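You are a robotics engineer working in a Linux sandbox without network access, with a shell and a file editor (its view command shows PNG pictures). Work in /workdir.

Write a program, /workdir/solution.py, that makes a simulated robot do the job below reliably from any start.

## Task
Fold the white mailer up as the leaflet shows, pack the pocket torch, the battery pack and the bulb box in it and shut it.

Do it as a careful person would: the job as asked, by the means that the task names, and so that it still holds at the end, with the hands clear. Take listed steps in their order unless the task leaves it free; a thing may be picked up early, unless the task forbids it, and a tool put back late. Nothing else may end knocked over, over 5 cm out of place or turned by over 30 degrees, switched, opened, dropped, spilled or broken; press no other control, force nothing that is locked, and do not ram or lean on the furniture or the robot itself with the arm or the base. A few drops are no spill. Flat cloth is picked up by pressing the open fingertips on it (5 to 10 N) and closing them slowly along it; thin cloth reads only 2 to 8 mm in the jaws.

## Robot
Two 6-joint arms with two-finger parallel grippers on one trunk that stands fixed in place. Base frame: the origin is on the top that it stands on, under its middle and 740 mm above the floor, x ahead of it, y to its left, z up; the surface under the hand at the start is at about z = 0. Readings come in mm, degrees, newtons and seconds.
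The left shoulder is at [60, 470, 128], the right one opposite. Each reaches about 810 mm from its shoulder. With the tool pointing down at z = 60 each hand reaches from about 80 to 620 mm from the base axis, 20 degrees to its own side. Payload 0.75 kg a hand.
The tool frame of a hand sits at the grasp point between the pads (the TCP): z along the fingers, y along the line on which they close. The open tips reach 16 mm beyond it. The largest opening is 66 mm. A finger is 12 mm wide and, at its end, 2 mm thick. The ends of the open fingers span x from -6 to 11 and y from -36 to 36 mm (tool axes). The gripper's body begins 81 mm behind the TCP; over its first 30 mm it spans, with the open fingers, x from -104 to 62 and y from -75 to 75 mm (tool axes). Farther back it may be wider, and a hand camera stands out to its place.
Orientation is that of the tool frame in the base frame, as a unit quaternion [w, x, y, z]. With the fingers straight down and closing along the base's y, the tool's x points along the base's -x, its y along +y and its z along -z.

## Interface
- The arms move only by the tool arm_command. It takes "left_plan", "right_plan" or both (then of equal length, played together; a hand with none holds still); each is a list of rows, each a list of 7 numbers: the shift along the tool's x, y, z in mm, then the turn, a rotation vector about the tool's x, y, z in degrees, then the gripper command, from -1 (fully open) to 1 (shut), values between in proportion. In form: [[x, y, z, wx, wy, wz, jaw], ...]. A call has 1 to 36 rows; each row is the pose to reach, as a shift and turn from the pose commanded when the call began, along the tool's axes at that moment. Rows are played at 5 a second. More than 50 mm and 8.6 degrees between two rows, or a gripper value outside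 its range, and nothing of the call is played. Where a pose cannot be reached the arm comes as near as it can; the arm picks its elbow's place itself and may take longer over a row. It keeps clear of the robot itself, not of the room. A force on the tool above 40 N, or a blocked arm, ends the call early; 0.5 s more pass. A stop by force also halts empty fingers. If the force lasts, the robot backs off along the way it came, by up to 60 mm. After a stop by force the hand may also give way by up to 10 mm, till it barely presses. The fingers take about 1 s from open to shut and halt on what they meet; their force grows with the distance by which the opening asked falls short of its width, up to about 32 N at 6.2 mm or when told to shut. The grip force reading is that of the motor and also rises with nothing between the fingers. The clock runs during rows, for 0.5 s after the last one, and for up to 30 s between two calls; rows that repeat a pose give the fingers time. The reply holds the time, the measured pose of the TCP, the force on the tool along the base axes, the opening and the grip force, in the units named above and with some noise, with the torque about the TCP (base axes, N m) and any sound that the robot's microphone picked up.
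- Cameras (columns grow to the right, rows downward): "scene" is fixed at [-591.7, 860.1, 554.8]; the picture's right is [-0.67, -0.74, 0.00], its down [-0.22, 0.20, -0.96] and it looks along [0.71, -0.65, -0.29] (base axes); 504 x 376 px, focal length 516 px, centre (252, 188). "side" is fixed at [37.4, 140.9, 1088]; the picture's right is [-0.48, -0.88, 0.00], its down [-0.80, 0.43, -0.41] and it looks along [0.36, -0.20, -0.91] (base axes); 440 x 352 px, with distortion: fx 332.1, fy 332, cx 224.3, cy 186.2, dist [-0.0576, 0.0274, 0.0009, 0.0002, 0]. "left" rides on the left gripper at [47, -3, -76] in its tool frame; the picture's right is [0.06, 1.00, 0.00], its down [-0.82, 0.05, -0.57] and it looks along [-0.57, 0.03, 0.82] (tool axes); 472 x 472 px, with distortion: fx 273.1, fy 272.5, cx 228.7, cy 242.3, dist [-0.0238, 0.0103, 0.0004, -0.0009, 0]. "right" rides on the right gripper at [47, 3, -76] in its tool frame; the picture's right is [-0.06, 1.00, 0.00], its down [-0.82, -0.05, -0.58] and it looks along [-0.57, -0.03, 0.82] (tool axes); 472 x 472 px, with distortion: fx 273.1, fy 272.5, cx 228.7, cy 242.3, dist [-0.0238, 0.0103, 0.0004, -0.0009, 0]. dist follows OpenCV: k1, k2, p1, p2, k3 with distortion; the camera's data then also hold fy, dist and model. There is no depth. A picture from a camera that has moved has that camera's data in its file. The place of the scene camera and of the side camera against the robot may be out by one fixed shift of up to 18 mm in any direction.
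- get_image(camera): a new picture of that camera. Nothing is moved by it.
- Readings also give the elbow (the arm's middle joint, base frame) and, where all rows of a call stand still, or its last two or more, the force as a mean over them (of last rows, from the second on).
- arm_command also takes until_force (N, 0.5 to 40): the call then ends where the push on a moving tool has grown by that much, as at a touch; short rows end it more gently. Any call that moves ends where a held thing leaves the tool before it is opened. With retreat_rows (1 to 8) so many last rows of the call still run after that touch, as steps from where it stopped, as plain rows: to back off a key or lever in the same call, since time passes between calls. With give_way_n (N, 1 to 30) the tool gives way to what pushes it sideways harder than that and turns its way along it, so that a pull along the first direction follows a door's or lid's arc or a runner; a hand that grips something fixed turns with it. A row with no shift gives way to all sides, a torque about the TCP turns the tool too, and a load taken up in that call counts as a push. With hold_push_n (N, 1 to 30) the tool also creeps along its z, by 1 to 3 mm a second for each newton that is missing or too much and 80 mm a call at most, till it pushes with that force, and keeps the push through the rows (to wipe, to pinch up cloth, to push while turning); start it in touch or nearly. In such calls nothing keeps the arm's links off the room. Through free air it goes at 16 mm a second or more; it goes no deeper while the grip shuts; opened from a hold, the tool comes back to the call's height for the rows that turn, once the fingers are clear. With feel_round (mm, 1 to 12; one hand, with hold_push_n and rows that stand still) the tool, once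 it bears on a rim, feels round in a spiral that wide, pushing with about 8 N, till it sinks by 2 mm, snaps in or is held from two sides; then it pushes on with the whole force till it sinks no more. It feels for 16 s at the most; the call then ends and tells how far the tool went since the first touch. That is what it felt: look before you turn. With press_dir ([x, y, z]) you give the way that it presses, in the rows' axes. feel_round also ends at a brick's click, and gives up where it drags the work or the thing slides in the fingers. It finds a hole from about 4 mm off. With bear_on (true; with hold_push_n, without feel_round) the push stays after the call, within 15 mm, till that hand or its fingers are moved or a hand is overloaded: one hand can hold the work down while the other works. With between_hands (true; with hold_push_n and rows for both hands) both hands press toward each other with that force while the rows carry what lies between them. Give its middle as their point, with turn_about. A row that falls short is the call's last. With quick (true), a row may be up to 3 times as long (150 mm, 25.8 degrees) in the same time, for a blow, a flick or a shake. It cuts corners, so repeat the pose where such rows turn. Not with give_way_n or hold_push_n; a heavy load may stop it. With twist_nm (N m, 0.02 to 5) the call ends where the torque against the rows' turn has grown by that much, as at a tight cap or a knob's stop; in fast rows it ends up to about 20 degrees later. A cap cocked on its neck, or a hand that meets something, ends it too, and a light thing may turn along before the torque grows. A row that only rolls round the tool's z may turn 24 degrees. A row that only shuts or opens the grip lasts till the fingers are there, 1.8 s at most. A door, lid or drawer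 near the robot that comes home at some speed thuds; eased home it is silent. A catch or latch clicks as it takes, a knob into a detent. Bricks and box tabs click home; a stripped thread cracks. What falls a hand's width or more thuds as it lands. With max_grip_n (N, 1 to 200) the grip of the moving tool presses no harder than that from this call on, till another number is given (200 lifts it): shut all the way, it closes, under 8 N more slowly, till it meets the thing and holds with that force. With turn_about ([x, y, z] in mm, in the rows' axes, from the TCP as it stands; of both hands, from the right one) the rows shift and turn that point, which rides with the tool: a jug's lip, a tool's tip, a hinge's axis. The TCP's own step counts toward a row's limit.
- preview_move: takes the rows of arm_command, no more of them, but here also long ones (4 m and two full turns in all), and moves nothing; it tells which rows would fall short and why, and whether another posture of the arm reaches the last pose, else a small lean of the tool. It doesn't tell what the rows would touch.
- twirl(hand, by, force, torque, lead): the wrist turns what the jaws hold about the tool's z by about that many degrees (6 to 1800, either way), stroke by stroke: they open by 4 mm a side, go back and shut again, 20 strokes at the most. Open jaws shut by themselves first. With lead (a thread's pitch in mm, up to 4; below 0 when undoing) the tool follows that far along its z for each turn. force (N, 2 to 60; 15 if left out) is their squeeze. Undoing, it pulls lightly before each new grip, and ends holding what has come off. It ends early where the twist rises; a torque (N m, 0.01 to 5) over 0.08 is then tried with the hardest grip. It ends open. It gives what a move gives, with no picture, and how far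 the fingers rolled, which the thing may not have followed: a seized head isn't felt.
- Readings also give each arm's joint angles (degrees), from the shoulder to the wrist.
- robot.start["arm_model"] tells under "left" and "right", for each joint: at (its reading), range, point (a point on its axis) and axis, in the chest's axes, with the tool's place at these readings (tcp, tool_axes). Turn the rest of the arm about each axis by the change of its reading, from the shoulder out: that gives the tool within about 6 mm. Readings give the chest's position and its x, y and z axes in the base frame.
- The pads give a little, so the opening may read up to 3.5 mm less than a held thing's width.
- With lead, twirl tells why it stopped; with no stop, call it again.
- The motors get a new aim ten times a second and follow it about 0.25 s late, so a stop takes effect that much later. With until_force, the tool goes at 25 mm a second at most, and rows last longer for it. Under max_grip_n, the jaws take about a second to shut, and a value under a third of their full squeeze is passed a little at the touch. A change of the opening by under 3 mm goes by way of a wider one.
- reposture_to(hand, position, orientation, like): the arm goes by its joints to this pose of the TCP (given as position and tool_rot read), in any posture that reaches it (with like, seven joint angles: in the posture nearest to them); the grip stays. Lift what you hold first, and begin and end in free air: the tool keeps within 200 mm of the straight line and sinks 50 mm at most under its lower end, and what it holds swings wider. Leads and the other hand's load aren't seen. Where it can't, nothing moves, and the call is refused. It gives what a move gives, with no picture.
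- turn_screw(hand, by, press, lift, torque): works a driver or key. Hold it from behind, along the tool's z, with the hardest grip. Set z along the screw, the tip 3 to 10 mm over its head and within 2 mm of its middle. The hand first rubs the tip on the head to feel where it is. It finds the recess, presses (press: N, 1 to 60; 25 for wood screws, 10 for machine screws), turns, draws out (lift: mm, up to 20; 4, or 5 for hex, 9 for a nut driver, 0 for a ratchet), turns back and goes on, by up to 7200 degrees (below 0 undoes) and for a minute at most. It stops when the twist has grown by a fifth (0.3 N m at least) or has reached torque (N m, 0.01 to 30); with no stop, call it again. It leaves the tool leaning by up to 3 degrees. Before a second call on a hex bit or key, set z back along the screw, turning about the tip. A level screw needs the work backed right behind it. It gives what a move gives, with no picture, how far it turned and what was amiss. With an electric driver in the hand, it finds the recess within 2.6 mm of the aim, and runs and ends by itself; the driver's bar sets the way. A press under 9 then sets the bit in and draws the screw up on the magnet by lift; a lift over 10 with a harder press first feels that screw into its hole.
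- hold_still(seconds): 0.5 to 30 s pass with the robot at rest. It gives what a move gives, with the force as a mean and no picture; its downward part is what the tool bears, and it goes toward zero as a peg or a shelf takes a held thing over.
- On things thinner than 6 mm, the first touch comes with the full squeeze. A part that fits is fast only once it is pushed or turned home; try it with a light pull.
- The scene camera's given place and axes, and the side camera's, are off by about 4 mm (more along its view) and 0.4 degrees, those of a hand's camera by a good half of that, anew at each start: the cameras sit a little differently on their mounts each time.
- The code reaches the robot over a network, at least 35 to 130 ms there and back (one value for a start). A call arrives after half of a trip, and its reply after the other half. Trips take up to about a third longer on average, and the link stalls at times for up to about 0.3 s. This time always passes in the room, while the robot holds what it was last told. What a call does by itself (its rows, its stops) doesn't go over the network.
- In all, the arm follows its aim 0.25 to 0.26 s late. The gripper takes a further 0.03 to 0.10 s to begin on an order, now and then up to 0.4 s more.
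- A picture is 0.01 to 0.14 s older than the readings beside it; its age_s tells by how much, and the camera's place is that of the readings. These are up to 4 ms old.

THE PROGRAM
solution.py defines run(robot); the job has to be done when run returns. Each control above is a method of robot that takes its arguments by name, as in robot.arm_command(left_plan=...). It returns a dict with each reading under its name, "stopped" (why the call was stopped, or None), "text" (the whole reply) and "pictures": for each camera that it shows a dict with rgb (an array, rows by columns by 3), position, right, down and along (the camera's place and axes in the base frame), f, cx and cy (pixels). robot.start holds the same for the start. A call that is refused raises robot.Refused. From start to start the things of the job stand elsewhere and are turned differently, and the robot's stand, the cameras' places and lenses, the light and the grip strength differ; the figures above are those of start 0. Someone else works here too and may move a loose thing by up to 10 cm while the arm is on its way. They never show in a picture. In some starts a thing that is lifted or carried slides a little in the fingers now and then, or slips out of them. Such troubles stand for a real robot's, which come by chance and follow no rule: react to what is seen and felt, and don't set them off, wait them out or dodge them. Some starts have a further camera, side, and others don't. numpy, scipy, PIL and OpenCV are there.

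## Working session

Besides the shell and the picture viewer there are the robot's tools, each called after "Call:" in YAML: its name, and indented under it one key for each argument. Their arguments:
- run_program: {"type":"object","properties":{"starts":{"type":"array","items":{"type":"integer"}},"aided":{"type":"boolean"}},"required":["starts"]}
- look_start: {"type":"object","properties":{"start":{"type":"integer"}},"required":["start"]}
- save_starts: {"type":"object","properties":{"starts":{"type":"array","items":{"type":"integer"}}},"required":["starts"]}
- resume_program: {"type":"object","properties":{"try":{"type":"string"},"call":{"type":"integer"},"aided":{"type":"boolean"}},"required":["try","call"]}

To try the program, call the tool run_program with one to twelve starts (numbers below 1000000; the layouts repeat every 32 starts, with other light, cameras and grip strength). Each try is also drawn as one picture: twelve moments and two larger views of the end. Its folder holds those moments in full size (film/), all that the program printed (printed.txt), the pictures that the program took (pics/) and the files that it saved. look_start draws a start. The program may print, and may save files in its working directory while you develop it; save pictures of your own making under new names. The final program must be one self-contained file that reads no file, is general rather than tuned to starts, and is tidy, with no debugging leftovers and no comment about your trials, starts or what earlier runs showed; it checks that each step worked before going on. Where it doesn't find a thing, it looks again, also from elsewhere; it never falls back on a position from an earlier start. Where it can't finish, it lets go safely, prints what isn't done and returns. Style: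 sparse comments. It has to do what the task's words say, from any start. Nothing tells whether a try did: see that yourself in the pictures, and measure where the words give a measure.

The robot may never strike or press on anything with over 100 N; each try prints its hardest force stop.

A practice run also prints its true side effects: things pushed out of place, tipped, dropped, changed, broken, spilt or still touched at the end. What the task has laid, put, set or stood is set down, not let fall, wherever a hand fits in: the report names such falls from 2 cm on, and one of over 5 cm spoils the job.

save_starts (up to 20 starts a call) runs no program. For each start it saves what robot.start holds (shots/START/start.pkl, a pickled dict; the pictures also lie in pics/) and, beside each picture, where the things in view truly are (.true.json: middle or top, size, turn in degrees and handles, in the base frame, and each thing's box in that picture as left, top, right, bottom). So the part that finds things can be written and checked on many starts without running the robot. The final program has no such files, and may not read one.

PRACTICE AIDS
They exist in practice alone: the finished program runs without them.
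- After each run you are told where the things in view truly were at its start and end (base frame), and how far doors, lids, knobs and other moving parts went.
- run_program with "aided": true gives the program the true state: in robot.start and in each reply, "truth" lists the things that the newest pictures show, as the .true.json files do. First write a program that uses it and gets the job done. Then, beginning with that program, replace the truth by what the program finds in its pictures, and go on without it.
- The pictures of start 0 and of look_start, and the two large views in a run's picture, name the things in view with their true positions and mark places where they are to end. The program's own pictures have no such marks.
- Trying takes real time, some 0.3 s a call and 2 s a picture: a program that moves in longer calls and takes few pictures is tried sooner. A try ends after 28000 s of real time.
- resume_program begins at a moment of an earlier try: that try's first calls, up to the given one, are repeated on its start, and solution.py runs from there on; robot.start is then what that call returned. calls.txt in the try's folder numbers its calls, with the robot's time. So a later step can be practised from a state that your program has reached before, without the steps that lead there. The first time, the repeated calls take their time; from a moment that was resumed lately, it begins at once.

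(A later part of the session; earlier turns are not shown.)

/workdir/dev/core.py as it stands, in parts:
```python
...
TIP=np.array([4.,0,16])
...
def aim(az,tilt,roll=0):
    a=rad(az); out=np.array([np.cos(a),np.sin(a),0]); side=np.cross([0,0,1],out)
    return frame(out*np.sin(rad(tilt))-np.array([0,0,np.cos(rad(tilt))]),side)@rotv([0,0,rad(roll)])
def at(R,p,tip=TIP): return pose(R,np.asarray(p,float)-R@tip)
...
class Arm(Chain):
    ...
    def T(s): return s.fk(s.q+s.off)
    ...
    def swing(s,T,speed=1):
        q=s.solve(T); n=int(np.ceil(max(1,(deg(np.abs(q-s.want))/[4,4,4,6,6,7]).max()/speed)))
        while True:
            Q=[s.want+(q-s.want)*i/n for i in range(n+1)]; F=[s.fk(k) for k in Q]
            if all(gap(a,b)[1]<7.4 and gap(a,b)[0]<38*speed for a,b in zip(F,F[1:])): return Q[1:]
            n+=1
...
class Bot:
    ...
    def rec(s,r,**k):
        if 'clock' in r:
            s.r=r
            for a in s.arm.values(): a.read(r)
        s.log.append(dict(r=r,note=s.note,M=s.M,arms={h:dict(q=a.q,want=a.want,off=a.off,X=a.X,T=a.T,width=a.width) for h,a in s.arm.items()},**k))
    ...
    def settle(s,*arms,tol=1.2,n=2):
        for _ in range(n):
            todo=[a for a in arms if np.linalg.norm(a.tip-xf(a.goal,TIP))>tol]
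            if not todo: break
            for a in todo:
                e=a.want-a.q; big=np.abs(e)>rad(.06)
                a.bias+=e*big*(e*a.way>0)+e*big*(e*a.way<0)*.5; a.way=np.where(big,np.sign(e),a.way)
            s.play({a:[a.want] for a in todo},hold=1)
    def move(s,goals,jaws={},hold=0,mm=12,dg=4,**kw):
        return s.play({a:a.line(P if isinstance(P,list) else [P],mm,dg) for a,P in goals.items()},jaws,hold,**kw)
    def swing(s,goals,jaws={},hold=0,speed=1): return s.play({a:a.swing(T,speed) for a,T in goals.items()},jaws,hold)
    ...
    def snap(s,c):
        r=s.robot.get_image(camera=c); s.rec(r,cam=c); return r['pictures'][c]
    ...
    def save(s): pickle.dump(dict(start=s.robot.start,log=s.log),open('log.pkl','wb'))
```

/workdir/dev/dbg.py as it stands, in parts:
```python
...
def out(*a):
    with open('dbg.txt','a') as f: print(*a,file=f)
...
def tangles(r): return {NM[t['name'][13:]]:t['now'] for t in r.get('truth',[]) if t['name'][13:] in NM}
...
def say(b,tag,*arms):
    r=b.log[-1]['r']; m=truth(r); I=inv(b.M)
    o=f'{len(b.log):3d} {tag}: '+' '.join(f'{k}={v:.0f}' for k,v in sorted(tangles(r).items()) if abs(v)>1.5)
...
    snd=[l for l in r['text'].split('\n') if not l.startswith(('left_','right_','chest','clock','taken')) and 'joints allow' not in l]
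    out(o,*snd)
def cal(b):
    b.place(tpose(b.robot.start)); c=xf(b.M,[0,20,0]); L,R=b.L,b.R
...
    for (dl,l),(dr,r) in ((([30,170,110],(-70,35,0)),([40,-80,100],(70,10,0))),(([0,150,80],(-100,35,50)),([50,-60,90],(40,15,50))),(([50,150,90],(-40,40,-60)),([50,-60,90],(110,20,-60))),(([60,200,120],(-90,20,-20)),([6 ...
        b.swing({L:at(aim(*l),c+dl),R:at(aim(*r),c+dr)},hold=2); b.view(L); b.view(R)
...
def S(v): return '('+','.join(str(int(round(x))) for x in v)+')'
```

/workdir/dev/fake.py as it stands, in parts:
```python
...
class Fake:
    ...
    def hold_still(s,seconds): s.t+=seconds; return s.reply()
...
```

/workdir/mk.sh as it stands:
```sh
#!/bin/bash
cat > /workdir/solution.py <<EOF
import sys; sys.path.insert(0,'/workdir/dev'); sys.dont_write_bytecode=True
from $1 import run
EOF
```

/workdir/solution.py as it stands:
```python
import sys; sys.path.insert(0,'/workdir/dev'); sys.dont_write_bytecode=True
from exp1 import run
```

```bash
cd /workdir/dev; cat core.py dbg.py fake.py sheet.py exp1.py
```

```text
import pickle,time
from model import *
from scipy.optimize import least_squares
np.set_printoptions(suppress=True,precision=1,linewidth=200)
HANDS=('left','right')
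TIP=np.array([4.,0,16])
DRAG=rad([.33,.57,.42,.18,.1,.3])
FINGER=np.array([[19.8,14.8,-29.7],[9,.25,16.2],[-.7,-.35,15.3],[-20.1,6.05,-24.2]])
class Trouble(Exception): pass
def aim(az,tilt,roll=0):
    a=rad(az); out=np.array([np.cos(a),np.sin(a),0]); side=np.cross([0,0,1],out)
    return frame(out*np.sin(rad(tilt))-np.array([0,0,np.cos(rad(tilt))]),side)@rotv([0,0,rad(roll)])
def at(R,p,tip=TIP): return pose(R,np.asarray(p,float)-R@tip)
def finger_shift(cam,X,width,g):
    P=[];T=[]
    for sg in (-1,1):
        f=(FINGER+[0,width/2,0])*[1,sg,1]
        for k,ts in ((0,np.linspace(.3,.93,8)),(1,[.3,.5,.7]),(2,np.linspace(.07,.9,8))):
            for t in ts: P.append(f[k]+(f[k+1]-f[k])*t); T.append(unit(f[k+1]-f[k])*sg)
    P=np.array(P);T=np.array(T); I=inv(X); D=np.zeros(3); g=gaussian_filter(g.astype(np.float32),.7)
    for R in (22,14,8,4,3):
        uv=project(cam,xf(I,P-D)); t=project(cam,xf(I,P+T-D))-uv; t/=np.linalg.norm(t,axis=1)[:,None]; n=np.c_[-t[:,1],t[:,0]]
        s=np.arange(-R-1,R+1.01,.25); S=uv[:,None]+n[:,None]*s[:,None]; pr=map_coordinates(g,[S[...,1],S[...,0]],order=1,mode='nearest')
        d=(pr[:,8:]-pr[:,:-8])*np.sign(np.median(pr[:,-1]-pr[:,0]))*(np.minimum(pr[:,8:],pr[:,:-8])<110)
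        tgt=(uv*n).sum(1)+s[4:-4][d.argmax(1)]; ok=d.max(1)>20
        D=least_squares(lambda D:np.r_[((project(cam,xf(I,P-D))*n).sum(1)-tgt)*ok,D/2.5],D,loss='cauchy',f_scale=R/5).x
    return D
class Arm(Chain):
    def __init__(s,start,h):
        super().__init__(start,h); s.h=h; s.off=np.zeros(6); s.jaw=-1.; s.way=np.zeros(6); s.bias=np.zeros(6)
        s.X0=inv(read_pose(start,h))@cam_pose(start['pictures'][h]); s.X=s.X0; s.shift=np.zeros(3)
        s.read(start); s.want=s.q.copy(); s.cmd=s.fk(s.q+s.sag(s.q)); s.lost=True
    def read(s,r):
        s.q=s.ik(read_pose(r,s.h),rad(np.array(r[s.h+'_joint angles']))[J6])[0]
        s.force=np.array(r.get(s.h+'_mean force',r[s.h+'_ft_force'])); s.width=r[s.h+'_width']
    def sag(s,q):
        T,p,a=s.links(q)
        coms=[(1,.3*p[1]+.7*p[2],.8),(2,(p[2]+p[3])/2,.32),(3,(p[3]+p[4])/2,.41),(4,(p[4]+p[5])/2,.12),(5,xf(T,[-10,0,-95]),.7)]
        g=np.array([sum(np.cross(c-p[i],[0,0,-9.81e-3*m])@a[i] for k,c,m in coms if k>=i) for i in range(6)])
        return -rad([0,.152,.147,.9,.45,0])*g+s.bias
    @property
    def T(s): return s.fk(s.q+s.off)
    @property
    def goal(s): return s.fk(s.want+s.off)
    @property
    def tip(s): return xf(s.T,TIP)
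    def solve(s,T,q=None):
        q,e=s.ik(T,(s.want if q is None else q)+s.off)
        if e>1: raise Trouble(f'{s.h} hand cannot reach {T[:3,3]}')
        return q-s.off
    def line(s,poses,mm=12,dg=4):
        Q=[s.want]; A=s.goal
        for B in poses:
            d,a=gap(A,B); n=int(max(1,np.ceil(d/mm),np.ceil(a/dg)))
            for i in range(n): Q.append(s.solve(blend(A,B,(i+1)/n),Q[-1]))
            A=B
        return Q[1:]
    def swing(s,T,speed=1):
        q=s.solve(T); n=int(np.ceil(max(1,(deg(np.abs(q-s.want))/[4,4,4,6,6,7]).max()/speed)))
        while True:
            Q=[s.want+(q-s.want)*i/n for i in range(n+1)]; F=[s.fk(k) for k in Q]
            if all(gap(a,b)[1]<7.4 and gap(a,b)[0]<38*speed for a,b in zip(F,F[1:])): return Q[1:]
            n+=1
    def command(s,q):
        s.way=np.clip(s.way+(q-s.want)/rad(.1),-1,1); s.want=q
        return s.fk(q+s.sag(q)+DRAG*s.way)
class Bot:
    def __init__(s,robot):
        s.robot=robot; s.r=robot.start; s.log=[]; s.arm={h:Arm(robot.start,h) for h in HANDS}; s.L,s.R=s.arm.values()
        s.M=None; s.views=[]; s.places=[]; s.note=''
    def rec(s,r,**k):
        if 'clock' in r:
            s.r=r
            for a in s.arm.values(): a.read(r)
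        s.log.append(dict(r=r,note=s.note,M=s.M,arms={h:dict(q=a.q,want=a.want,off=a.off,X=a.X,T=a.T,width=a.width) for h,a in s.arm.items()},**k))
    def sync(s,a,T):
        q=a.solve(T); a.way=np.sign(q-a.q); a.want=q; a.cmd=a.command(q); x,y,z,w=map(float,Rot.from_matrix(a.cmd[:3,:3]).as_quat())
        s.rec(s.robot.reposture_to(hand=a.h,position=a.cmd[:3,3].tolist(),orientation=[w,x,y,z],like=np.insert(deg(q),2,0).tolist())); a.lost=False
    def play(s,paths,jaws={},hold=0,**kw):
        n=max(map(len,paths.values()))+hold
        for a,j in jaws.items(): a.jaw=j
        C={a:[a.command(q) for q in list(Q)+[Q[-1]]*(n-len(Q))] for a,Q in paths.items()}
        rows={a:[] for a in C}
        for i in range(n):
            prev={a:(C[a][i-1] if i else a.cmd) for a in C}
            m=int(max(max(np.ceil(gap(prev[a],C[a][i])[0]/49),np.ceil(gap(prev[a],C[a][i])[1]/8.4),1) for a in C))
            for a in C: rows[a]+=[blend(prev[a],C[a][i],(k+1)/m) for k in range(m)]
        for i in range(0,len(rows[a]),36):
            plans={}
            for a,P in rows.items():
                plans[a.h+'_plan']=[[*D[:3,3].tolist(),*deg(logr(D[:3,:3])).tolist(),a.jaw] for D in inv(a.cmd)@np.array(P[i:i+36])]; a.cmd=P[i:i+36][-1]
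            r=s.robot.arm_command(**plans,**kw); s.rec(r)
            if r['stopped'] or 'out of reach' in r['text'] or 'short by' in r['text']:
                print('STOP',r['stopped'],[l for l in r['text'].split('\n') if 'short' in l])
                for a in C: a.want=a.q.copy(); a.cmd=a.fk(a.q); a.lost=True
                return False
        return True
    def settle(s,*arms,tol=1.2,n=2):
        for _ in range(n):
            todo=[a for a in arms if np.linalg.norm(a.tip-xf(a.goal,TIP))>tol]
            if not todo: break
            for a in todo:
                e=a.want-a.q; big=np.abs(e)>rad(.06)
                a.bias+=e*big*(e*a.way>0)+e*big*(e*a.way<0)*.5; a.way=np.where(big,np.sign(e),a.way)
            s.play({a:[a.want] for a in todo},hold=1)
    def move(s,goals,jaws={},hold=0,mm=12,dg=4,**kw):
        return s.play({a:a.line(P if isinstance(P,list) else [P],mm,dg) for a,P in goals.items()},jaws,hold,**kw)
    def swing(s,goals,jaws={},hold=0,speed=1): return s.play({a:a.swing(T,speed) for a,T in goals.items()},jaws,hold)
    def grip(s,jaws,rows=5): return s.play({a:[a.want] for a in jaws},jaws,rows-1)
    def snap(s,c):
        r=s.robot.get_image(camera=c); s.rec(r,cam=c); return r['pictures'][c]
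    def eye(s,a,cam):
        q=a.ik(cam_pose(cam)@inv(a.X0),a.q)[0]
        return q,a.fk(q+a.off)@a.X
    def view(s,a,reach=(40,30,20,14,8,5,3,3)):
        cam=s.snap(a.h); q,C=s.eye(a,cam); C,info=fit_flat(cam,inv(s.M)@C,reach)
        if info['n']>90 and info['frac']>.6:
            cov=np.linalg.inv(info['A'])*4+np.diag([.4**2]*3+[rad(.1)**2]*3)
            s.views.append((a,q,C,np.linalg.inv(np.linalg.cholesky(cov)),len(s.places)-1,cam))
        else: print('poor view',a.h,info['n'],info['frac'])
    def place(s,M): s.M=M; s.places.append(M)
    def calibrate(s):
        for a in s.arm.values():
            cams=[v[5] for v in s.views if v[0] is a]
            if cams: a.shift=finger_shift(cams[0],a.X0,66,np.max([c['rgb'][...,1] for c in cams],0))
        sig=np.r_[np.tile(np.r_[rad([1,.6,.6,2,1.2,3]),[.5]*3,rad([.25]*3)],2),np.tile([20,20,.1],len(s.places))]
        def put(x):
            x=x*sig
            for a,v in zip(s.arm.values(),x[:24].reshape(2,12)): a.off=v[:6]; a.X=pose(None,a.shift+v[6:9])@a.X0@pose(rotv(v[9:]))
            return [M@planar(*v) for M,v in zip(s.places,x[24:].reshape(-1,3))]
        def res(x):
            Ms=put(x)
            return np.r_[np.concatenate([W@delta(C,inv(Ms[k])@a.fk(q+a.off)@a.X) for a,q,C,W,k,_ in s.views]),x]
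        f=least_squares(res,np.zeros(len(sig)),loss='soft_l1',f_scale=2,max_nfev=12); s.places=put(f.x); s.M=s.places[-1]
        return f.cost
    def save(s): pickle.dump(dict(start=s.robot.start,log=s.log),open('log.pkl','wb'))
from core import *
NM={'front wall':'front','back wall':'back','lid':'lid','tuck flap':'tuck'}
for a,t in (('left','-'),('right','+')):
    NM.update({f'{a} back ear':'bear'+t,f'{a} front ear':'fear'+t,f'{a} lid wing':'wing'+t,f'{a} outer wall':'outer'+t,f'{a} wall top':'top'+t,f'{a} inner wall':'inner'+t})
def out(*a):
    with open('dbg.txt','a') as f: print(*a,file=f)
def truth(r,name='white mailer'):
    t=[t for t in r.get('truth',[]) if t['name']==name]; return t[0] if t else None
def tangles(r): return {NM[t['name'][13:]]:t['now'] for t in r.get('truth',[]) if t['name'][13:] in NM}
def tpose(r):
    m=truth(r); return planar(*m['centre'][:2],rad(m['yaw'])) if m else None
def say(b,tag,*arms):
    r=b.log[-1]['r']; m=truth(r); I=inv(b.M)
    o=f'{len(b.log):3d} {tag}: '+' '.join(f'{k}={v:.0f}' for k,v in sorted(tangles(r).items()) if abs(v)>1.5)
    if m: o+=f" M={S(xf(I,m['centre']))} {(m['yaw']-deg(np.arctan2(b.M[1,0],b.M[0,0]))+180)%360-180:.0f} t{m['tilt']}"
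    for a in arms: o+=f' | {a.h[0]} {S(xf(I,a.tip))} e{S(I[:3,:3]@(a.tip-xf(a.goal,TIP)))} F{S(I[:3,:3]@a.force)}'
    snd=[l for l in r['text'].split('\n') if not l.startswith(('left_','right_','chest','clock','taken')) and 'joints allow' not in l]
    out(o,*snd)
def cal(b):
    b.place(tpose(b.robot.start)); c=xf(b.M,[0,20,0]); L,R=b.L,b.R
    b.sync(L,at(aim(-60,25),[280,130,160])); b.sync(R,at(aim(60,15),[300,-200,140]))
    for (dl,l),(dr,r) in ((([30,170,110],(-70,35,0)),([40,-80,100],(70,10,0))),(([0,150,80],(-100,35,50)),([50,-60,90],(40,15,50))),(([50,150,90],(-40,40,-60)),([50,-60,90],(110,20,-60))),(([60,200,120],(-90,20,-20)),([60,-120,130],(90,5,20)))):
        b.swing({L:at(aim(*l),c+dl),R:at(aim(*r),c+dr)},hold=2); b.view(L); b.view(R)
    t=time.process_time(); c=b.calibrate(); out('cal',round(c),len(b.views),b.M[:2,3],deg(np.arctan2(b.M[1,0],b.M[0,0])).round(1),deg(L.off),deg(R.off),round(time.process_time()-t,1))
def S(v): return '('+','.join(str(int(round(x))) for x in v)+')'
import pickle,sys,importlib,os
from core import *
import dbg
class Fake:
    class Refused(Exception): pass
    def __init__(s,n):
        import json
        s.start=pickle.load(open(f'/workdir/shots/{n}/start.pkl','rb')); s.start['truth']=json.load(open(f'/workdir/shots/{n}/pics/000_side.true.json'))['things']
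        s.a={h:Arm(s.start,h) for h in HANDS}; s.t=0; s.n=0; s.warn=set()
    def reply(s):
        r=dict(s.start,pictures={},clock=s.t,text='',truth=[]); s.n+=1
        for h,a in s.a.items():
            q=a.ik(a.cmd,a.q)[0]; a.q=q; q=q-a.sag(q)-DRAG*a.way; T=a.fk(q); x,y,z,w=Rot.from_matrix(T[:3,:3]).as_quat()
            r[h+'_position']=T[:3,3]; r[h+'_tool_rot']=[w,x,y,z]; r[h+'_joint angles']=list(np.insert(deg(q),2,0)); r[h+'_width']=33*(1-a.jaw)
        return r
    def step(s,a,T):
        q,e=a.ik(T,a.q); a.way=np.clip(a.way+(q-a.q)/DRAG,-1,1)
        for bad,m in ((e>1,'reach'),(abs(q[4])<rad(10),'singular'),(q[1]<rad(-16),'shoulder back'),(np.abs(q-a.q).max()>rad(16),'fast')):
            if bad and (s.n,a.h,m) not in s.warn: s.warn.add((s.n,a.h,m)); print('   WARN',s.n+1,a.h,m,deg(q))
        a.q=q; a.cmd=T
    def arm_command(s,**k):
        for h,a in s.a.items():
            P=k.get(h+'_plan')
            if P:
                assert len(P)<=36; T0=a.cmd; n=len(P)
                for row in P: s.step(a,T0@pose(rotv(rad(row[3:6])),row[:3])); a.jaw=row[6]
        s.t+=n*.2+.6; return s.reply()
    def reposture_to(s,hand,position,orientation,like):
        w,x,y,z=orientation; a=s.a[hand]; a.cmd=pose(Rot.from_quat([x,y,z,w]).as_matrix(),position); a.q=a.ik(a.cmd,rad(np.array(like))[J6])[0]; s.t+=2; return s.reply()
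    def hold_still(s,seconds): s.t+=seconds; return s.reply()
    def get_image(s,camera): s.n+=1; return dict(pictures={camera:s.start['pictures'][camera]},text='',stopped=None)
if __name__=='__main__':
    os.chdir('/tmp'); Bot.view=lambda s,a,**k:s.snap(a.h); Bot.calibrate=lambda s:0; dbg.say=lambda *a:None
    f=Fake(int(sys.argv[2])); importlib.import_module(sys.argv[1]).run(f); print('time',round(f.t),'calls',f.n)
import sys,pickle,glob
from model import *
run=sorted(glob.glob('/workdir/runs/'+sys.argv[1]+'*'))[-1]; L=pickle.load(open(run+'/log.pkl','rb'))
E=[(i+1,e) for i,e in enumerate(L['log']) if 'cam' in e]
sel=eval('E'+sys.argv[2]) if sys.argv[2][0]=='[' else [x for x in E if str(x[0]) in sys.argv[2].split(',')]
w=int(sys.argv[3]) if len(sys.argv)>3 else 400; nc=int(sys.argv[4]) if len(sys.argv)>4 else 4
ims=[]
for i,e in sel:
    cam=e['r']['pictures'][e['cam']]; im=cam['rgb']
    if e['cam'] in('left','right'): im=im[::-1,::-1]
    elif e['M'] is not None:
        c=xf(inv(cam_pose(cam)),xf(e['M'],[0,20,60])); u=project(cam,c); r=int(cam['f']*260/c[2]); im=cv2.getRectSubPix(np.ascontiguousarray(im),(2*r,2*r),tuple(map(float,u)))
    im=cv2.resize(im,(w,w),interpolation=cv2.INTER_CUBIC); cv2.putText(im,f"{i} {e['cam']} {e['note']}",(4,16),0,.55,(255,0,0),1); ims.append(im)
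while len(ims)%nc: ims.append(ims[0]*0)
cv2.imwrite('/workdir/pics/a.png',np.vstack([np.hstack(ims[i:i+nc]) for i in range(0,len(ims),nc)])[...,::-1])
from dbg import *
def drag(b,a,goal,grab=(0,40)):
    M=b.M; Rg=M[:3,:3].T@aim(60,0,0); p=[*grab,0]
    G=lambda M,z:M@at(Rg,[*grab,z])
    b.swing({a:G(M,25)},{a:-1}); b.settle(a); b.move({a:G(M,1)},mm=6); say(b,'press',a)
    b.move({a:G(goal,1)},mm=10,dg=3,hold=1); say(b,'dragged',a); b.move({a:G(goal,80)})
def run(robot):
    b=Bot(robot); L,R=b.L,b.R
    try:
        cal(b); b.swing({L:at(aim(-60,20),[280,200,150])})
        M=planar(190,-30,rad(-90)); drag(b,R,M); b.place(M); b.view(R); say(b,'after')
        b.swing({L:M@at(aim(0,25),[-150,0,80])},hold=1); b.view(L); b.calibrate(); M=b.M; say(b,'cal')
        RH=aim(180,20,0); RL=aim(0,18,90)
        b.swing({R:M@at(RH,[50,0,30]),L:M@at(RL,[-232,0,25])},{R:1,L:1}); b.settle(L,R)
        b.move({R:M@at(RH,[50,0,0]),L:M@at(RL,[-226,0,.5])},mm=6); say(b,'down',L,R); b.snap('left')
        for x,z in ((-215,0),(-213,10),(-208,20),(-200,25),(-185,28),(-160,30),(-135,30)):
            b.move({L:M@at(RL,[x,0,z])},mm=4); say(b,f'{x},{z}',L)
            if x in(-200,-160): b.snap('left'); b.snap('scene')
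        for A in (60,90,110,130,150):
            P=lambda a:M@at(aim(0,18+a/12,90),[-88.3-50*np.cos(rad(a))-6*np.sin(rad(a)),0,50*np.sin(rad(a))-6*np.cos(rad(a))])
            b.move({L:[P(a) for a in range(40,A+1,10)]},mm=10); b.snap('scene'); say(b,f'a{A}',L)
            b.move({L:[P(a) for a in range(A,19,-10)]},mm=10,hold=2); say(b,'  back',L)
        b.snap('left'); b.rec(robot.hold_still(seconds=10)); say(b,'10s'); b.rec(robot.hold_still(seconds=20)); say(b,'30s')
    finally: b.save()
```

View /workdir/start0/pics/000_scene.png

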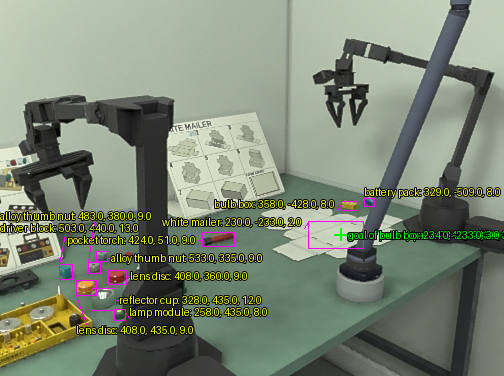

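View /workdir/start0/pics/000_side.png

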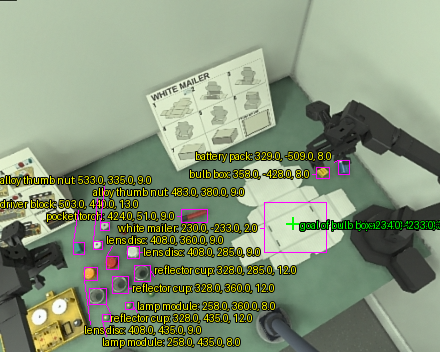

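```bash
cd /workdir; ls pics; cat runs/010_start22/dbg.txt; ls runs/010_start22 runs/010_start22/film; cat shots/22/pics/000_side.true.json | head -c 3000
```

```text
a.png
b.png
c.png
side0.png
side1.png
cal 11 8 [ 210.8 -131.9] -93.4 [-0.6 -0.5  0.3  1.6  0.   3.8] [ 1.3 -0.2 -0.3 -1.8 -1.6  2.4] 0.3
 17 press:  M=(-1,-2,2) -1 t0 | r (0,40,3) e(0,0,2) F(0,1,8)
 18 dragged:  M=(-39,-8,2) 0 t0 | r (-103,13,2) e(0,0,1) F(5,0,0)
 20 after:  M=(63,15,2) -3 t0
 22 cal:  M=(-4,-4,2) -0 t0
 25 down:  M=(-6,-3,2) -0 t0 | l (-227,0,1) e(-1,0,0) F(-2,0,6) | r (49,1,4) e(-1,1,4) F(4,-1,13)
 27 -215,0:  M=(-6,-2,2) -1 t0 | l (-223,2,1) e(-8,2,1) F(-20,-4,15)
 28 -213,10: outer-=2 M=(-6,-3,2) -1 t0 | l (-223,2,4) e(-10,2,-6) F(-8,0,-5)
 29 -208,20: outer-=3 top-=2 M=(-5,-2,2) -1 t0 | l (-223,2,11) e(-15,2,-9) F(-13,-1,-3)
 30 -200,25: inner-=7 top-=6 M=(-4,-2,2) -1 t0 | l (-220,4,15) e(-20,4,-10) F(-23,-4,3)
 33 -185,28:  M=(0,1,2) -1 t0 | l (-185,0,28) e(0,0,0) F(-5,-3,0)
 34 -160,30:  M=(-1,1,2) -1 t0 | l (-160,0,30) e(0,0,0) F(-6,-3,1)
 37 -135,30:  M=(-1,1,2) -1 t0 | l (-135,0,31) e(0,0,1) F(-5,-1,0)
 39 a60:  M=(-1,1,2) -1 t0 | l (-119,0,39) e(-1,0,-1) F(-1,0,-3)
 40   back:  M=(-1,1,2) -1 t0 | l (-136,-1,12) e(1,-1,1) F(1,0,2)
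 42 a90:  M=(-1,1,2) -1 t0 | l (-94,-1,51) e(0,-1,1) F(-6,-2,0)
 43   back:  M=(-1,1,2) -1 t0 | l (-137,0,13) e(0,0,1) F(0,0,2)
 45 a110:  M=(-1,1,2) -1 t0 | l (-77,-1,50) e(0,-1,1) F(-5,-3,1)
 46   back:  M=(-1,1,2) -1 t0 | l (-137,-1,12) e(1,-1,0) F(1,0,2)
 48 a130:  M=(-1,1,2) -1 t0 | l (-60,-1,43) e(0,-1,1) F(-6,-2,1)
 49   back:  M=(-1,1,2) -1 t0 | l (-137,0,12) e(0,0,0) F(1,0,2)
 51 a150:  M=(-1,1,2) -1 t0 | l (-47,-1,32) e(1,-1,2) F(-6,-3,1)
 52   back:  M=(-2,1,2) -1 t0 | l (-137,0,12) e(1,0,1) F(1,0,2)
 54 10s:  M=(-2,1,2) -1 t0
 55 30s:  M=(-2,1,2) -1 t0
runs/010_start22:
calls.txt
dbg.txt
film
film.png
log.pkl
pics
printed.txt
solution.py

runs/010_start22/film:
00_0s.png
01_18s.png
02_23s.png
03_34s.png
04_45s.png
05_50s.png
06_53s.png
07_63s.png
08_68s.png
09_75s.png
10_90s.png
11_110s.png
{"time_s": 0.0, "things": [{"name": "white mailer", "centre": [209.0, -131.0, 2.0], "size": [176.0, 105.0, 3.0], "yaw": -94.0, "tilt": 0, "foot_top_z": [0.0, 3.0], "box": [257, 224, 326, 284]}, {"name": "pocket torch", "centre": [409.0, 81.0, 9.0], "size": [90.0, 21.0, 18.0], "yaw": 174.0, "tilt": 1, "foot_top_z": [-1.0, 18.0], "box": [184, 231, 204, 258]}, {"name": "white mailer inside", "top": [213.0, -131.0, 3.0], "size": [132.0, 78.0], "yaw": -94.0}, {"name": "battery pack", "centre": [303.0, -429.0, 8.0], "size": [52.0, 30.0, 16.0], "yaw": 161.0, "tilt": 0, "foot_top_z": [0.0, 16.0], "box": [332, 168, 347, 184]}, {"name": "bulb box", "centre": [581.0, -428.0, 8.0], "size": [45.0, 26.0, 16.0], "yaw": 178.0, "tilt": 0, "foot_top_z": [0.0, 16.0], "box": [275, 114, 290, 129]}, {"name": "lens disc", "centre": [408.0, 435.0, 9.0], "size": [40.0, 40.0, 17.0], "yaw": -90.0, "tilt": 0, "foot_top_z": [0.0, 17.0], "box": [83, 311, 97, 327]}, {"name": "reflector cup", "centre": [328.0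, 435.0, 12.0], "size": [46.0, 46.0, 24.0], "yaw": -90.0, "tilt": 0, "foot_top_z": [0.0, 24.0], "box": [94, 334, 114, 353]}, {"name": "driver block", "centre": [503.0, 440.0, 13.0], "size": [16.0, 30.0, 26.0], "yaw": -90.0, "tilt": 0, "foot_top_z": [0.0, 26.0], "box": [65, 285, 78, 298]}, {"name": "lens disc", "centre": [408.0, 360.0, 9.0], "size": [40.0, 40.0, 17.0], "yaw": -90.0, "tilt": 0, "foot_top_z": [0.0, 17.0], "box": [106, 295, 120, 310]}, {"name": "alloy thumb nut", "centre": [483.0, 380.0, 9.0], "size": [26.0, 26.0, 18.0], "yaw": 90.0, "tilt": 0, "foot_top_z": [0.0, 18.0], "box": [88, 280, 98, 290]}, {"name": "reflector cup", "centre": [328.0, 360.0, 12.0], "size": [46.0, 46.0, 24.0], "yaw": -90.0, "tilt": 0, "foot_top_z": [0.0, 24.0], "box": [118, 316, 137, 335]}, {"name": "lamp module", "centre": [258.0, 435.0, 8.0], "size": [20.0, 20.0, 15.0], "yaw": -90.0, "tilt": 0, "foot_top_z": [0.0, 15.0], "box": [114, 362, 123, 370]}, {"name": "lamp module", "centre": [258.0, 360.0, 8.0], "size": [20.0, 20.0, 15.0], "yaw": -90.0, "tilt": 0, "foot_top_z": [0.0, 15.0], "box": [138, 343, 147, 351]}, {"name": "lens disc", "centre": [408.0, 285.0, 9.0], "size": [40.0, 40.0, 17.0], "yaw": -90.0, "tilt": 0, "foot_top_z": [0.0, 17.0], "box": [129, 279, 143, 293]}, {"name": "alloy thumb nut", "centre": [533.0, 335.0, 9.0], "size": [26.0, 26.0, 18.0], "yaw": 90.0, "tilt": 0, "foot_top_z": [0.0, 18.0], "box": [93, 257, 103, 267]}, {"name": "reflector cup", "centre": [328.0, 285.0, 12.0], "size": [46.0, 46.0, 24.0], "yaw": -90.0, "tilt": 0, "foot_top_z": [0.0, 24.0], "box": [142, 299, 160, 317]}]}
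```

```bash
cd /workdir; ls runs/004_start0/pics runs/005_start22/pics | head -80; cat runs/004_start0/calls.txt | head -40
```

```text
runs/004_start0/pics:
000_left.json
000_left.png
000_right.json
000_right.png
000_scene.json
000_scene.png
000_side.json
000_side.png
004_right.json
004_right.png

runs/005_start22/pics:
000_left.json
000_left.png
000_right.json
000_right.png
000_scene.json
000_scene.png
000_side.json
000_side.png
002_right.json
002_right.png
005_right.json
005_right.png
008_right.json
008_right.png
010_right.json
010_right.png
013_right.json
013_right.png
015_right.json
015_right.png
017_right.json
017_right.png
020_right.json
020_right.png
023_right.json
023_right.png
025_right.json
025_right.png
028_right.json
028_right.png
030_right.json
030_right.png
033_right.json
033_right.png
035_right.json
035_right.png
037_right.json
037_right.png
040_right.json
040_right.png
042_right.json
042_right.png
044_right.json
044_right.png
050_left.json
050_left.png
052_left.json
052_left.png
054_left.json
054_left.png
057_left.json
057_left.png
059_left.json
059_left.png
062_left.json
062_left.png
064_left.json
064_left.png
067_left.json
067_left.png
069_left.json
069_left.png
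072_left.json
072_left.png
074_left.json
074_left.png
077_left.json
1 1.0 s arm_command
2 1.1 s preview_move
3 4.2 s arm_command
4 4.3 s get_image
5 6.0 s hold_still
```

```bash
cd /workdir; python3 -c "
import cv2
im=cv2.imread('runs/004_start0/pics/004_right.png'); print(im.shape)
cv2.imwrite('pics/b.png',cv2.resize(im,None,fx=2.2,fy=2.2,interpolation=cv2.INTER_CUBIC))"
```

```text
(472, 472, 3)
```

View /workdir/pics/b.png

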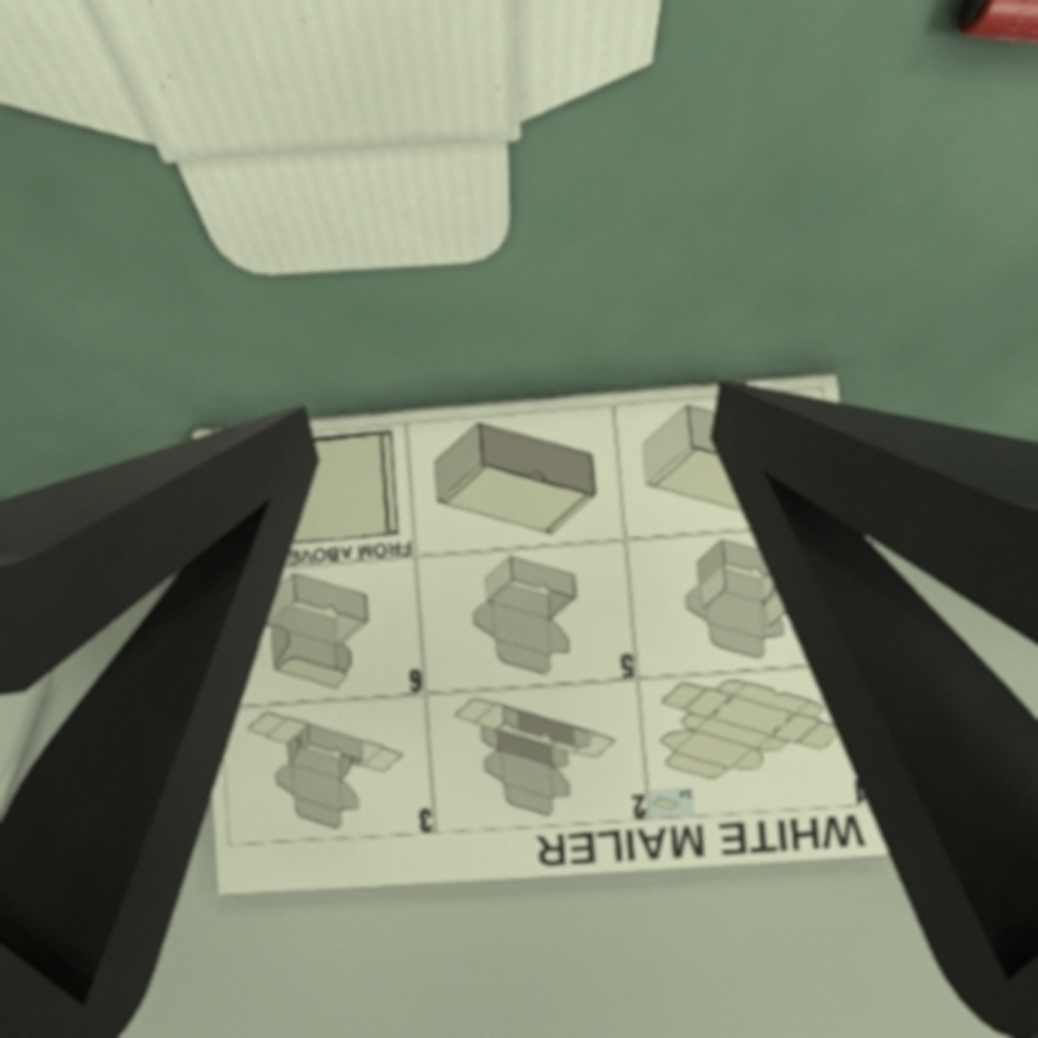

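```bash
cd /workdir/dev; cat >> dbg.py <<'EOF'
def mark(b,name):
    robot,log=b.robot,b.log; b.robot=None; b.log=log[-1:]; b.ncall=getattr(b,'n0',0)+len(log)
    pickle.dump(b,open(f'mark_{name}.pkl','wb')); b.robot,b.log=robot,log; out('MARK',name,b.ncall)
def restore(robot,run,name):
    import glob
    b=pickle.load(open(glob.glob(f'/workdir/runs/{run}*/mark_{name}.pkl')[0],'rb')); b.robot=robot; b.n0=b.ncall-1; return b
def ang(b,*names):
    t=tangles(b.log[-1]['r']); return '/'.join(f"{t[n]:.0f}" if n in t else '?' for n in names)
EOF
cat > exp2.py <<'EOF'
from dbg import *
def run(robot):
    b=Bot(robot); L,R=b.L,b.R
    try:
        cal(b); M=b.M; RH=aim(180,20,0)
        b.swing({R:M@at(RH,[50,0,30]),L:M@at(aim(0,20,90),[-232,0,60])},{R:1}); b.settle(R)
        b.move({R:M@at(RH,[50,0,-3])},mm=6); say(b,'hold',R); mark(b,'held')
        low=np.array([4,-33,16.])
        for tilt,path in ((10,[(-213,-2),(-212,4),(-212,10),(-210,16),(-207,22),(-203,28),(-197,34)]),
                          (20,[(-215,-2),(-214,4),(-214,10),(-213,16),(-210,22),(-207,28),(-203,34)]),
                          (60,[(-213,-2),(-205,-2),(-212,4),(-212,10),(-210,16),(-207,16),(-200,16),(-190,20)])):
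            RL=aim(0,tilt,90); P=lambda x,z:M@at(RL,[x,0,z],low)
            b.swing({L:P(-232,40)}); b.settle(L); b.move({L:P(-228,-1)},mm=6); o=f'tilt {tilt}:'
            for x,z in path:
                b.move({L:P(x,z)},mm=3); p=xf(inv(M)@L.T,low)
                o+=f" [{p[0]:.0f},{p[2]:.1f} F{S((M[:3,:3].T@L.force)[[0,2]])} {ang(b,'outer-','top-','inner-')}]"
            b.snap('left'); out(o); b.move({L:P(-240,40)}); say(b,'off')
    finally: b.save()
EOF
python3 fake.py exp2 22; cd ..; ./mk.sh exp2
```

```text
time 81 calls 51
```

Call:
run_program:
  starts: [22]
  aided: true

```text
start 22: the program ran to its end; ended at 81 s after 52 calls; force stops 0; side effects: mailer is still touched; picture: runs/011_start22/film.png
truly, at the start (base frame, mm): white mailer middle [209.0, -131.0, 2.0], turned -94.0 degrees; pocket torch middle [409.0, 81.0, 9.0], turned 174.0 degrees; white mailer inside top [213.0, -131.0, 3.0], turned -94.0 degrees; battery pack middle [303.0, -429.0, 8.0], turned 161.0 degrees; bulb box middle [581.0, -428.0, 8.0], turned 178.0 degrees; lens disc middle [408.0, 435.0, 9.0], turned -90.0 degrees; reflector cup middle [328.0, 435.0, 12.0], turned -90.0 degrees; driver block middle [503.0, 440.0, 13.0], turned -90.0 degrees; lens disc middle [408.0, 360.0, 9.0], turned -90.0 degrees; alloy thumb nut middle [483.0, 380.0, 9.0], turned 90.0 degrees; reflector cup middle [328.0, 360.0, 12.0], turned -90.0 degrees; lamp module middle [258.0, 435.0, 8.0], turned -90.0 degrees; lamp module middle [258.0, 360.0, 8.0], turned -90.0 degrees; lens disc middle [408.0, 285.0, 9.0], turned -90.0 degrees; alloy thumb nut middle [533.0, 335.0, 9.0], turned 90.0 degrees; reflector cup middle [328.0, 285.0, 12.0], turned -90.0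 degrees
truly, at the end (base frame, mm): white mailer middle [213.0, -127.0, 2.0], turned -95.0 degrees; pocket torch middle [409.0, 81.0, 9.0], turned 174.0 degrees; white mailer inside top [217.0, -127.0, 3.0], turned -95.0 degrees; battery pack middle [303.0, -429.0, 8.0], turned 161.0 degrees; bulb box middle [581.0, -428.0, 8.0], turned 178.0 degrees; white mailer right outer wall middle [202.0, -246.0, 2.0], turned to 0.0 degrees (shut 90.0, open 0.0); white mailer left inner wall middle [229.0, 62.0, 4.0], turned to 3.0 degrees (shut 90.0, open 0.0); white mailer front wall middle [129.0, -119.0, 2.0], turned to 0.1 degrees (shut 90.0, open 0.0); white mailer right front ear middle [121.0, -227.0, 2.0], turned to 0.0 degrees (shut 90.0, open 0.0); white mailer back wall middle [297.0, -134.0, 2.0], turned to 0.0 degrees (shut 90.0, open 0.0); white mailer right back ear middle [286.0, -241.0, 2.0], turned to 0.0 degrees (shut 90.0, open 0.0); white mailer right wall top middle [199.0, -281.0, 2.0], turned to -0.0 degrees (shut 90.0, open 0.0); white mailer left wall top middle [226.0, 28.0, 2.0], turned to 0.7 degrees (shut 90.0, open 0.0); white mailer left outer wall middle [223.0, -7.0, 2.0], turned to 0.3 degrees (shut 90.0, open 0.0); white mailer right inner wall middle [196.0, -315.0, 2.0], turned to -0.0 degrees (shut 90.0, open 0.0); white mailer left front ear middle [140.0, -12.0, 2.0], turned to 0.2 degrees (shut 90.0, open 0.0)
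truly, parts that move: white mailer left inner wall turns from 90 (shut) to 0 (open) degrees: 0 at the start, 0 to 16.4 on the way, 3 at the end; white mailer left wall top turns from 90 (shut) to 0 (open) degrees: 0 at the start, -1.2 to 11.9 on the way, 0.7 at the end; white mailer left outer wall turns from 90 (shut) to 0 (open) degrees: -0 at the start, -0.1 to 8.4 on the way, 0.3 at the end; white mailer left back ear turns from 90 (shut) to 0 (open) degrees: 0 at the start, 0 to 0 on the way, 0 at the end; white mailer left lid wing turns from 90 (shut) to 0 (open) degrees: 0 at the start, 0 to 0 on the way, 0 at the end; white mailer left front ear turns from 90 (shut) to 0 (open) degrees: -0 at the start, -0 to 0.2 on the way, 0.2 at the end; white mailer right back ear turns from 90 (shut) to 0 (open) degrees: 0 at the start, 0 to 0 on the way, 0 at the end; white mailer back wall turns from 90 (shut) to 0 (open) degrees: -0 at the start, -0 to -0 on the way, 0 at the end
```

```bash
cd /workdir; cat runs/011*/dbg.txt; cd dev; python3 sheet.py 011 '[8:]' 400 3
```

```text
cal 11 8 [ 211.  -131.9] -93.4 [-0.6 -0.5  0.3  1.6  0.   3.8] [ 1.3 -0.1 -0.3 -1.8 -1.6  2.4] 0.3
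 17 hold:  M=(-5,-1,2) -1 t0 | r (46,1,4) e(-4,1,7) F(7,-2,22)
MARK held 17
tilt 10: [-223,0.8 F(-20,14) 0/-0/-0] [-223,2.5 F(-12,-2) 1/-0/-0] [-223,4.9 F(-10,-5) 2/-0/-0] [-223,8.6 F(-11,-4) 3/1/0] [-221,15.6 F(-12,-3) -0/7/7] [-219,21.6 F(-18,0) -0/9/10] [-216,30.3 F(-24,6) -0/12/16]
 28 off:  M=(-5,1,2) -2 t0
tilt 20: [-223,1.0 F(-19,14) 0/-1/1] [-223,1.6 F(-12,-2) 0/-1/1] [-223,3.9 F(-8,-4) 0/0/2] [-222,11.0 F(-8,-4) 0/3/5] [-221,16.0 F(-9,-3) -0/6/8] [-219,21.5 F(-13,-2) -0/8/11] [-217,29.1 F(-15,0) -0/11/15]
 39 off: inner-=2 M=(-5,2,2) -2 t0
tilt 60: [-214,2.8 F(-10,11) 2/1/3] [-205,2.8 F(-9,9) 2/1/3] [-212,3.3 F(4,-5) 2/1/3] [-213,9.7 F(1,-5) 4/2/4] [-211,15.2 F(-2,-4) 5/3/5] [-208,15.6 F(-4,2) 6/3/5] [-201,14.2 F(-4,1) 6/4/6] [-191,18.1 F(-4,1) 8/5/6]
 52 off: inner-=3 M=(-5,2,2) -2 t0
```

View /workdir/pics/a.png

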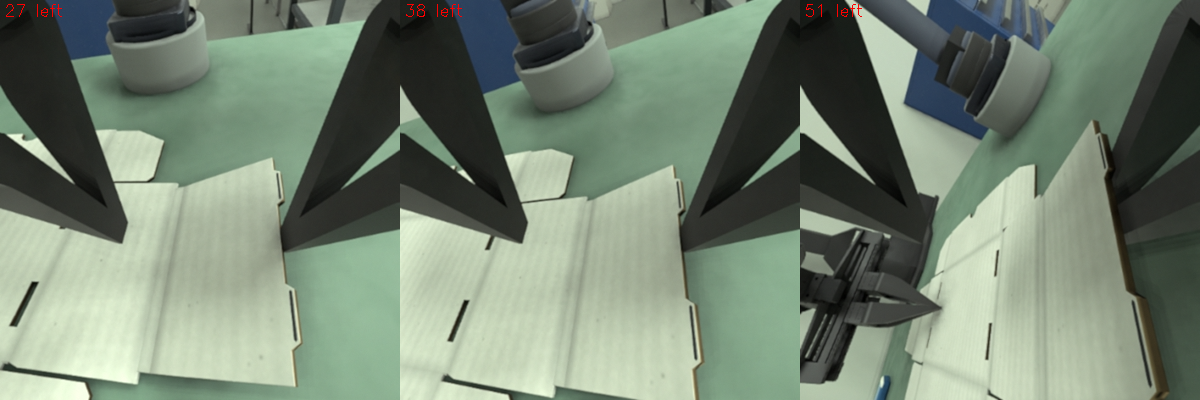

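```bash
cd /workdir/dev; cat > exp3.py <<'EOF'
from dbg import *
def run(robot):
    b=restore(robot,'011','held'); L,R=b.L,b.R; M=b.M
    try:
        b.move({R:M@at(aim(180,35,0),[55,0,-2])})
        low=np.array([4,-33,16.]); N=('outer-','top-','inner-')
        RL=aim(0,60,90); P=lambda x,z:M@at(RL,[x,0,z],low)
        b.swing({L:P(-232,40)}); b.settle(L); b.move({L:P(-228,-1)},mm=6); o=''
        for x,z in [(-213,-2),(-205,-2),(-212,4),(-212,10),(-210,16),(-207,16),(-200,16),(-190,20)]:
            b.move({L:P(x,z)},mm=3); p=xf(inv(M)@L.T,low)
            o+=f" [{p[0]:.0f},{p[2]:.1f} F{S((M[:3,:3].T@L.force)[[0,2]])} {ang(b,*N)}]"
        out(o)
        Q=lambda a,r:P(-88.3-r*np.cos(rad(a))-3*np.sin(rad(a)),r*np.sin(rad(a))-3*np.cos(rad(a))+1.5)
        b.move({L:[Q(a,105) for a in (20,30,40,50)]}); out('50',ang(b,*N)); b.move({L:[Q(50,150),Q(10,150)]},hold=2); b.snap('scene'); out(' rel',ang(b,*N))
        RL=aim(0,60,0); low=TIP; b.swing({L:Q(5,150)},{L:1}); b.move({L:Q(5,105)})
        for A in (70,90,110,130):
            b.move({L:[Q(a,105) for a in range(10,A+1,10)]}); b.snap('scene'); out(A,ang(b,*N),L.force)
            b.move({L:[Q(a,105) for a in range(A,9,-10)]},mm=20,hold=2); b.snap('scene'); out(' rel',ang(b,*N))
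        for t in (5,20): b.rec(robot.hold_still(seconds=t)); b.snap('scene'); out(t,ang(b,*N))
    finally: b.save()
EOF
cd ..; ./mk.sh exp3
```

```text
(no output)
```

Call:
resume_program:
  try: "011_start22"
  call: 17
  aided: true

```text
start 22: the program ran to its end; ended at 130 s after 40 calls; force stops 0; side effects: mailer is still touched; picture: runs/012_start22/film.png
truly, at the start (base frame, mm): white mailer middle [209.0, -131.0, 2.0], turned -94.0 degrees; pocket torch middle [409.0, 81.0, 9.0], turned 174.0 degrees; white mailer inside top [213.0, -131.0, 3.0], turned -94.0 degrees; battery pack middle [303.0, -429.0, 8.0], turned 161.0 degrees; bulb box middle [581.0, -428.0, 8.0], turned 178.0 degrees; lens disc middle [408.0, 435.0, 9.0], turned -90.0 degrees; reflector cup middle [328.0, 435.0, 12.0], turned -90.0 degrees; driver block middle [503.0, 440.0, 13.0], turned -90.0 degrees; lens disc middle [408.0, 360.0, 9.0], turned -90.0 degrees; alloy thumb nut middle [483.0, 380.0, 9.0], turned 90.0 degrees; reflector cup middle [328.0, 360.0, 12.0], turned -90.0 degrees; lamp module middle [258.0, 435.0, 8.0], turned -90.0 degrees; lamp module middle [258.0, 360.0, 8.0], turned -90.0 degrees; lens disc middle [408.0, 285.0, 9.0], turned -90.0 degrees; alloy thumb nut middle [533.0, 335.0, 9.0], turned 90.0 degrees; reflector cup middle [328.0, 285.0, 12.0], turned -90.0 degrees
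truly, at the end (base frame, mm): white mailer middle [212.0, -137.0, 2.0], turned -94.0 degrees; pocket torch middle [409.0, 81.0, 9.0], turned 174.0 degrees; white mailer inside top [216.0, -137.0, 3.0], turned -94.0 degrees; battery pack middle [303.0, -429.0, 8.0], turned 161.0 degrees; bulb box middle [581.0, -428.0, 8.0], turned 178.0 degrees; white mailer left inner wall middle [225.0, 52.0, 2.0], turned to 0.0 degrees (shut 90.0, open 0.0); white mailer left wall top middle [223.0, 18.0, 2.0], turned to -0.0 degrees (shut 90.0, open 0.0); white mailer right outer wall middle [203.0, -256.0, 2.0], turned to 0.0 degrees (shut 90.0, open 0.0); white mailer left outer wall middle [220.0, -17.0, 2.0], turned to 0.0 degrees (shut 90.0, open 0.0); white mailer front wall middle [128.0, -131.0, 2.0], turned to 0.1 degrees (shut 90.0, open 0.0); white mailer right front ear middle [122.0, -238.0, 2.0], turned to 0.0 degrees (shut 90.0, open 0.0); white mailer back wall middle [296.0, -143.0, 2.0], turned to 0.0 degrees (shut 90.0, open 0.0); white mailer right back ear middle [286.0, -250.0, 2.0], turned to 0.0 degrees (shut 90.0, open 0.0); white mailer right wall top middle [201.0, -291.0, 2.0], turned to -0.0 degrees (shut 90.0, open 0.0); white mailer left front ear middle [137.0, -23.0, 2.0], turned to -0.0 degrees (shut 90.0, open 0.0); white mailer right inner wall middle [198.0, -325.0, 2.0], turned to -0.0 degrees (shut 90.0, open 0.0)
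truly, parts that move: white mailer left inner wall turns from 90 (shut) to 0 (open) degrees: 0 at the start, -0.1 to 0 on the way, 0 at the end; white mailer left wall top turns from 90 (shut) to 0 (open) degrees: 0 at the start, 0 to 0 on the way, -0 at the end; white mailer left outer wall turns from 90 (shut) to 0 (open) degrees: -0 at the start, -0 to 0.2 on the way, 0 at the end; white mailer left back ear turns from 90 (shut) to 0 (open) degrees: 0 at the start, 0 to 0.3 on the way, 0.2 at the end; white mailer left lid wing turns from 90 (shut) to 0 (open) degrees: 0 at the start, 0 to 0 on the way, 0 at the end; white mailer left front ear turns from 90 (shut) to 0 (open) degrees: -0 at the start, -0 to -0 on the way, -0 at the end; white mailer right back ear turns from 90 (shut) to 0 (open) degrees: 0 at the start, 0 to 0 on the way, 0 at the end; white mailer back wall turns from 90 (shut) to 0 (open) degrees: -0 at the start, -0 to -0 on the way, 0 at the end
```

```bash
cd /workdir; ls runs | tail -1; cat runs/012*/dbg.txt; cd dev; python3 sheet.py 012 '[0:9]' 300 5
```

```text
012_start22
 [-218,2.7 F(-21,18) 0/-0/-0] [-213,2.7 F(-27,21) 0/-0/-0] [-214,3.6 F(4,-4) 0/-0/-0] [-214,9.9 F(2,-4) 0/-0/-0] [-210,16.1 F(-2,-4) 0/-0/-0] [-208,16.1 F(-4,1) 0/-0/-0] [-201,15.4 F(-4,2) 0/-0/-0] [-191,19.1 F(-3,1) 0/-0/-0]
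50 0/-0/-0
 rel 0/-0/-0
70 0/-0/0 [-2.   4.3 -0.1]
 rel 0/-0/0
90 0/-0/0 [-2.4  5.9 -0.1]
 rel 0/-0/0
110 0/-0/? [-0.9  6.4 -0.2]
 rel 0/-0/0
130 0/-0/? [-0.8  5.5  2. ]
 rel 0/-0/0
5 0/-0/0
20 0/-0/0
```

```bash
cd /workdir/dev; cat > exp3.py <<'EOF'
from dbg import *
def run(robot):
    b=restore(robot,'011','held'); L,R=b.L,b.R; M=b.M
    try:
        low=np.array([4,-33,16.]); N=('outer-','top-','inner-')
        RL=aim(0,15,90); P=lambda x,z:M@at(RL,[x,0,z],low)
        b.swing({L:P(-232,40)}); b.settle(L); b.move({L:P(-228,-1)},mm=6); b.move({L:P(-215,-1)},mm=3); o=''
        for a in (10,20,30,40,50):
            RL=aim(0,15+a/2,90); b.move({L:P(-158-57*np.cos(rad(a)),62*np.sin(rad(a)))},mm=3); p=xf(inv(M)@L.T,low)
            o+=f" [{p[0]:.0f},{p[2]:.1f} F{S((M[:3,:3].T@L.force)[[0,2]])} {ang(b,*N)}]"
        out(o); b.snap('left')
        b.move({L:P(-240,50)},hold=2); b.snap('scene'); out(' rel',ang(b,*N))
        Q=lambda a,r:P(-88.3-r*np.cos(rad(a))-3*np.sin(rad(a)),r*np.sin(rad(a))-3*np.cos(rad(a))+1.5)
        RL=aim(0,58,0); low=TIP; b.swing({L:P(-250,50)},{L:1}); b.move({L:[Q(3,150),Q(3,112)]}); out('under',ang(b,*N)); mark(b,'under')
        for A in (30,50,70,90,110,130):
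            b.move({L:[Q(a,105) for a in range(10,A+1,10)]}); b.snap('scene'); o=f'{A} {ang(b,*N)}'
            b.move({L:[Q(a,105) for a in range(A,9,-10)]+[Q(3,105)]},mm=20,hold=2); b.snap('scene'); out(o,' rel',ang(b,*N))
        for t in (5,20): b.rec(robot.hold_still(seconds=t)); b.snap('scene'); out(t,ang(b,*N))
    finally: b.save()
EOF
```

```text
(no output)
```

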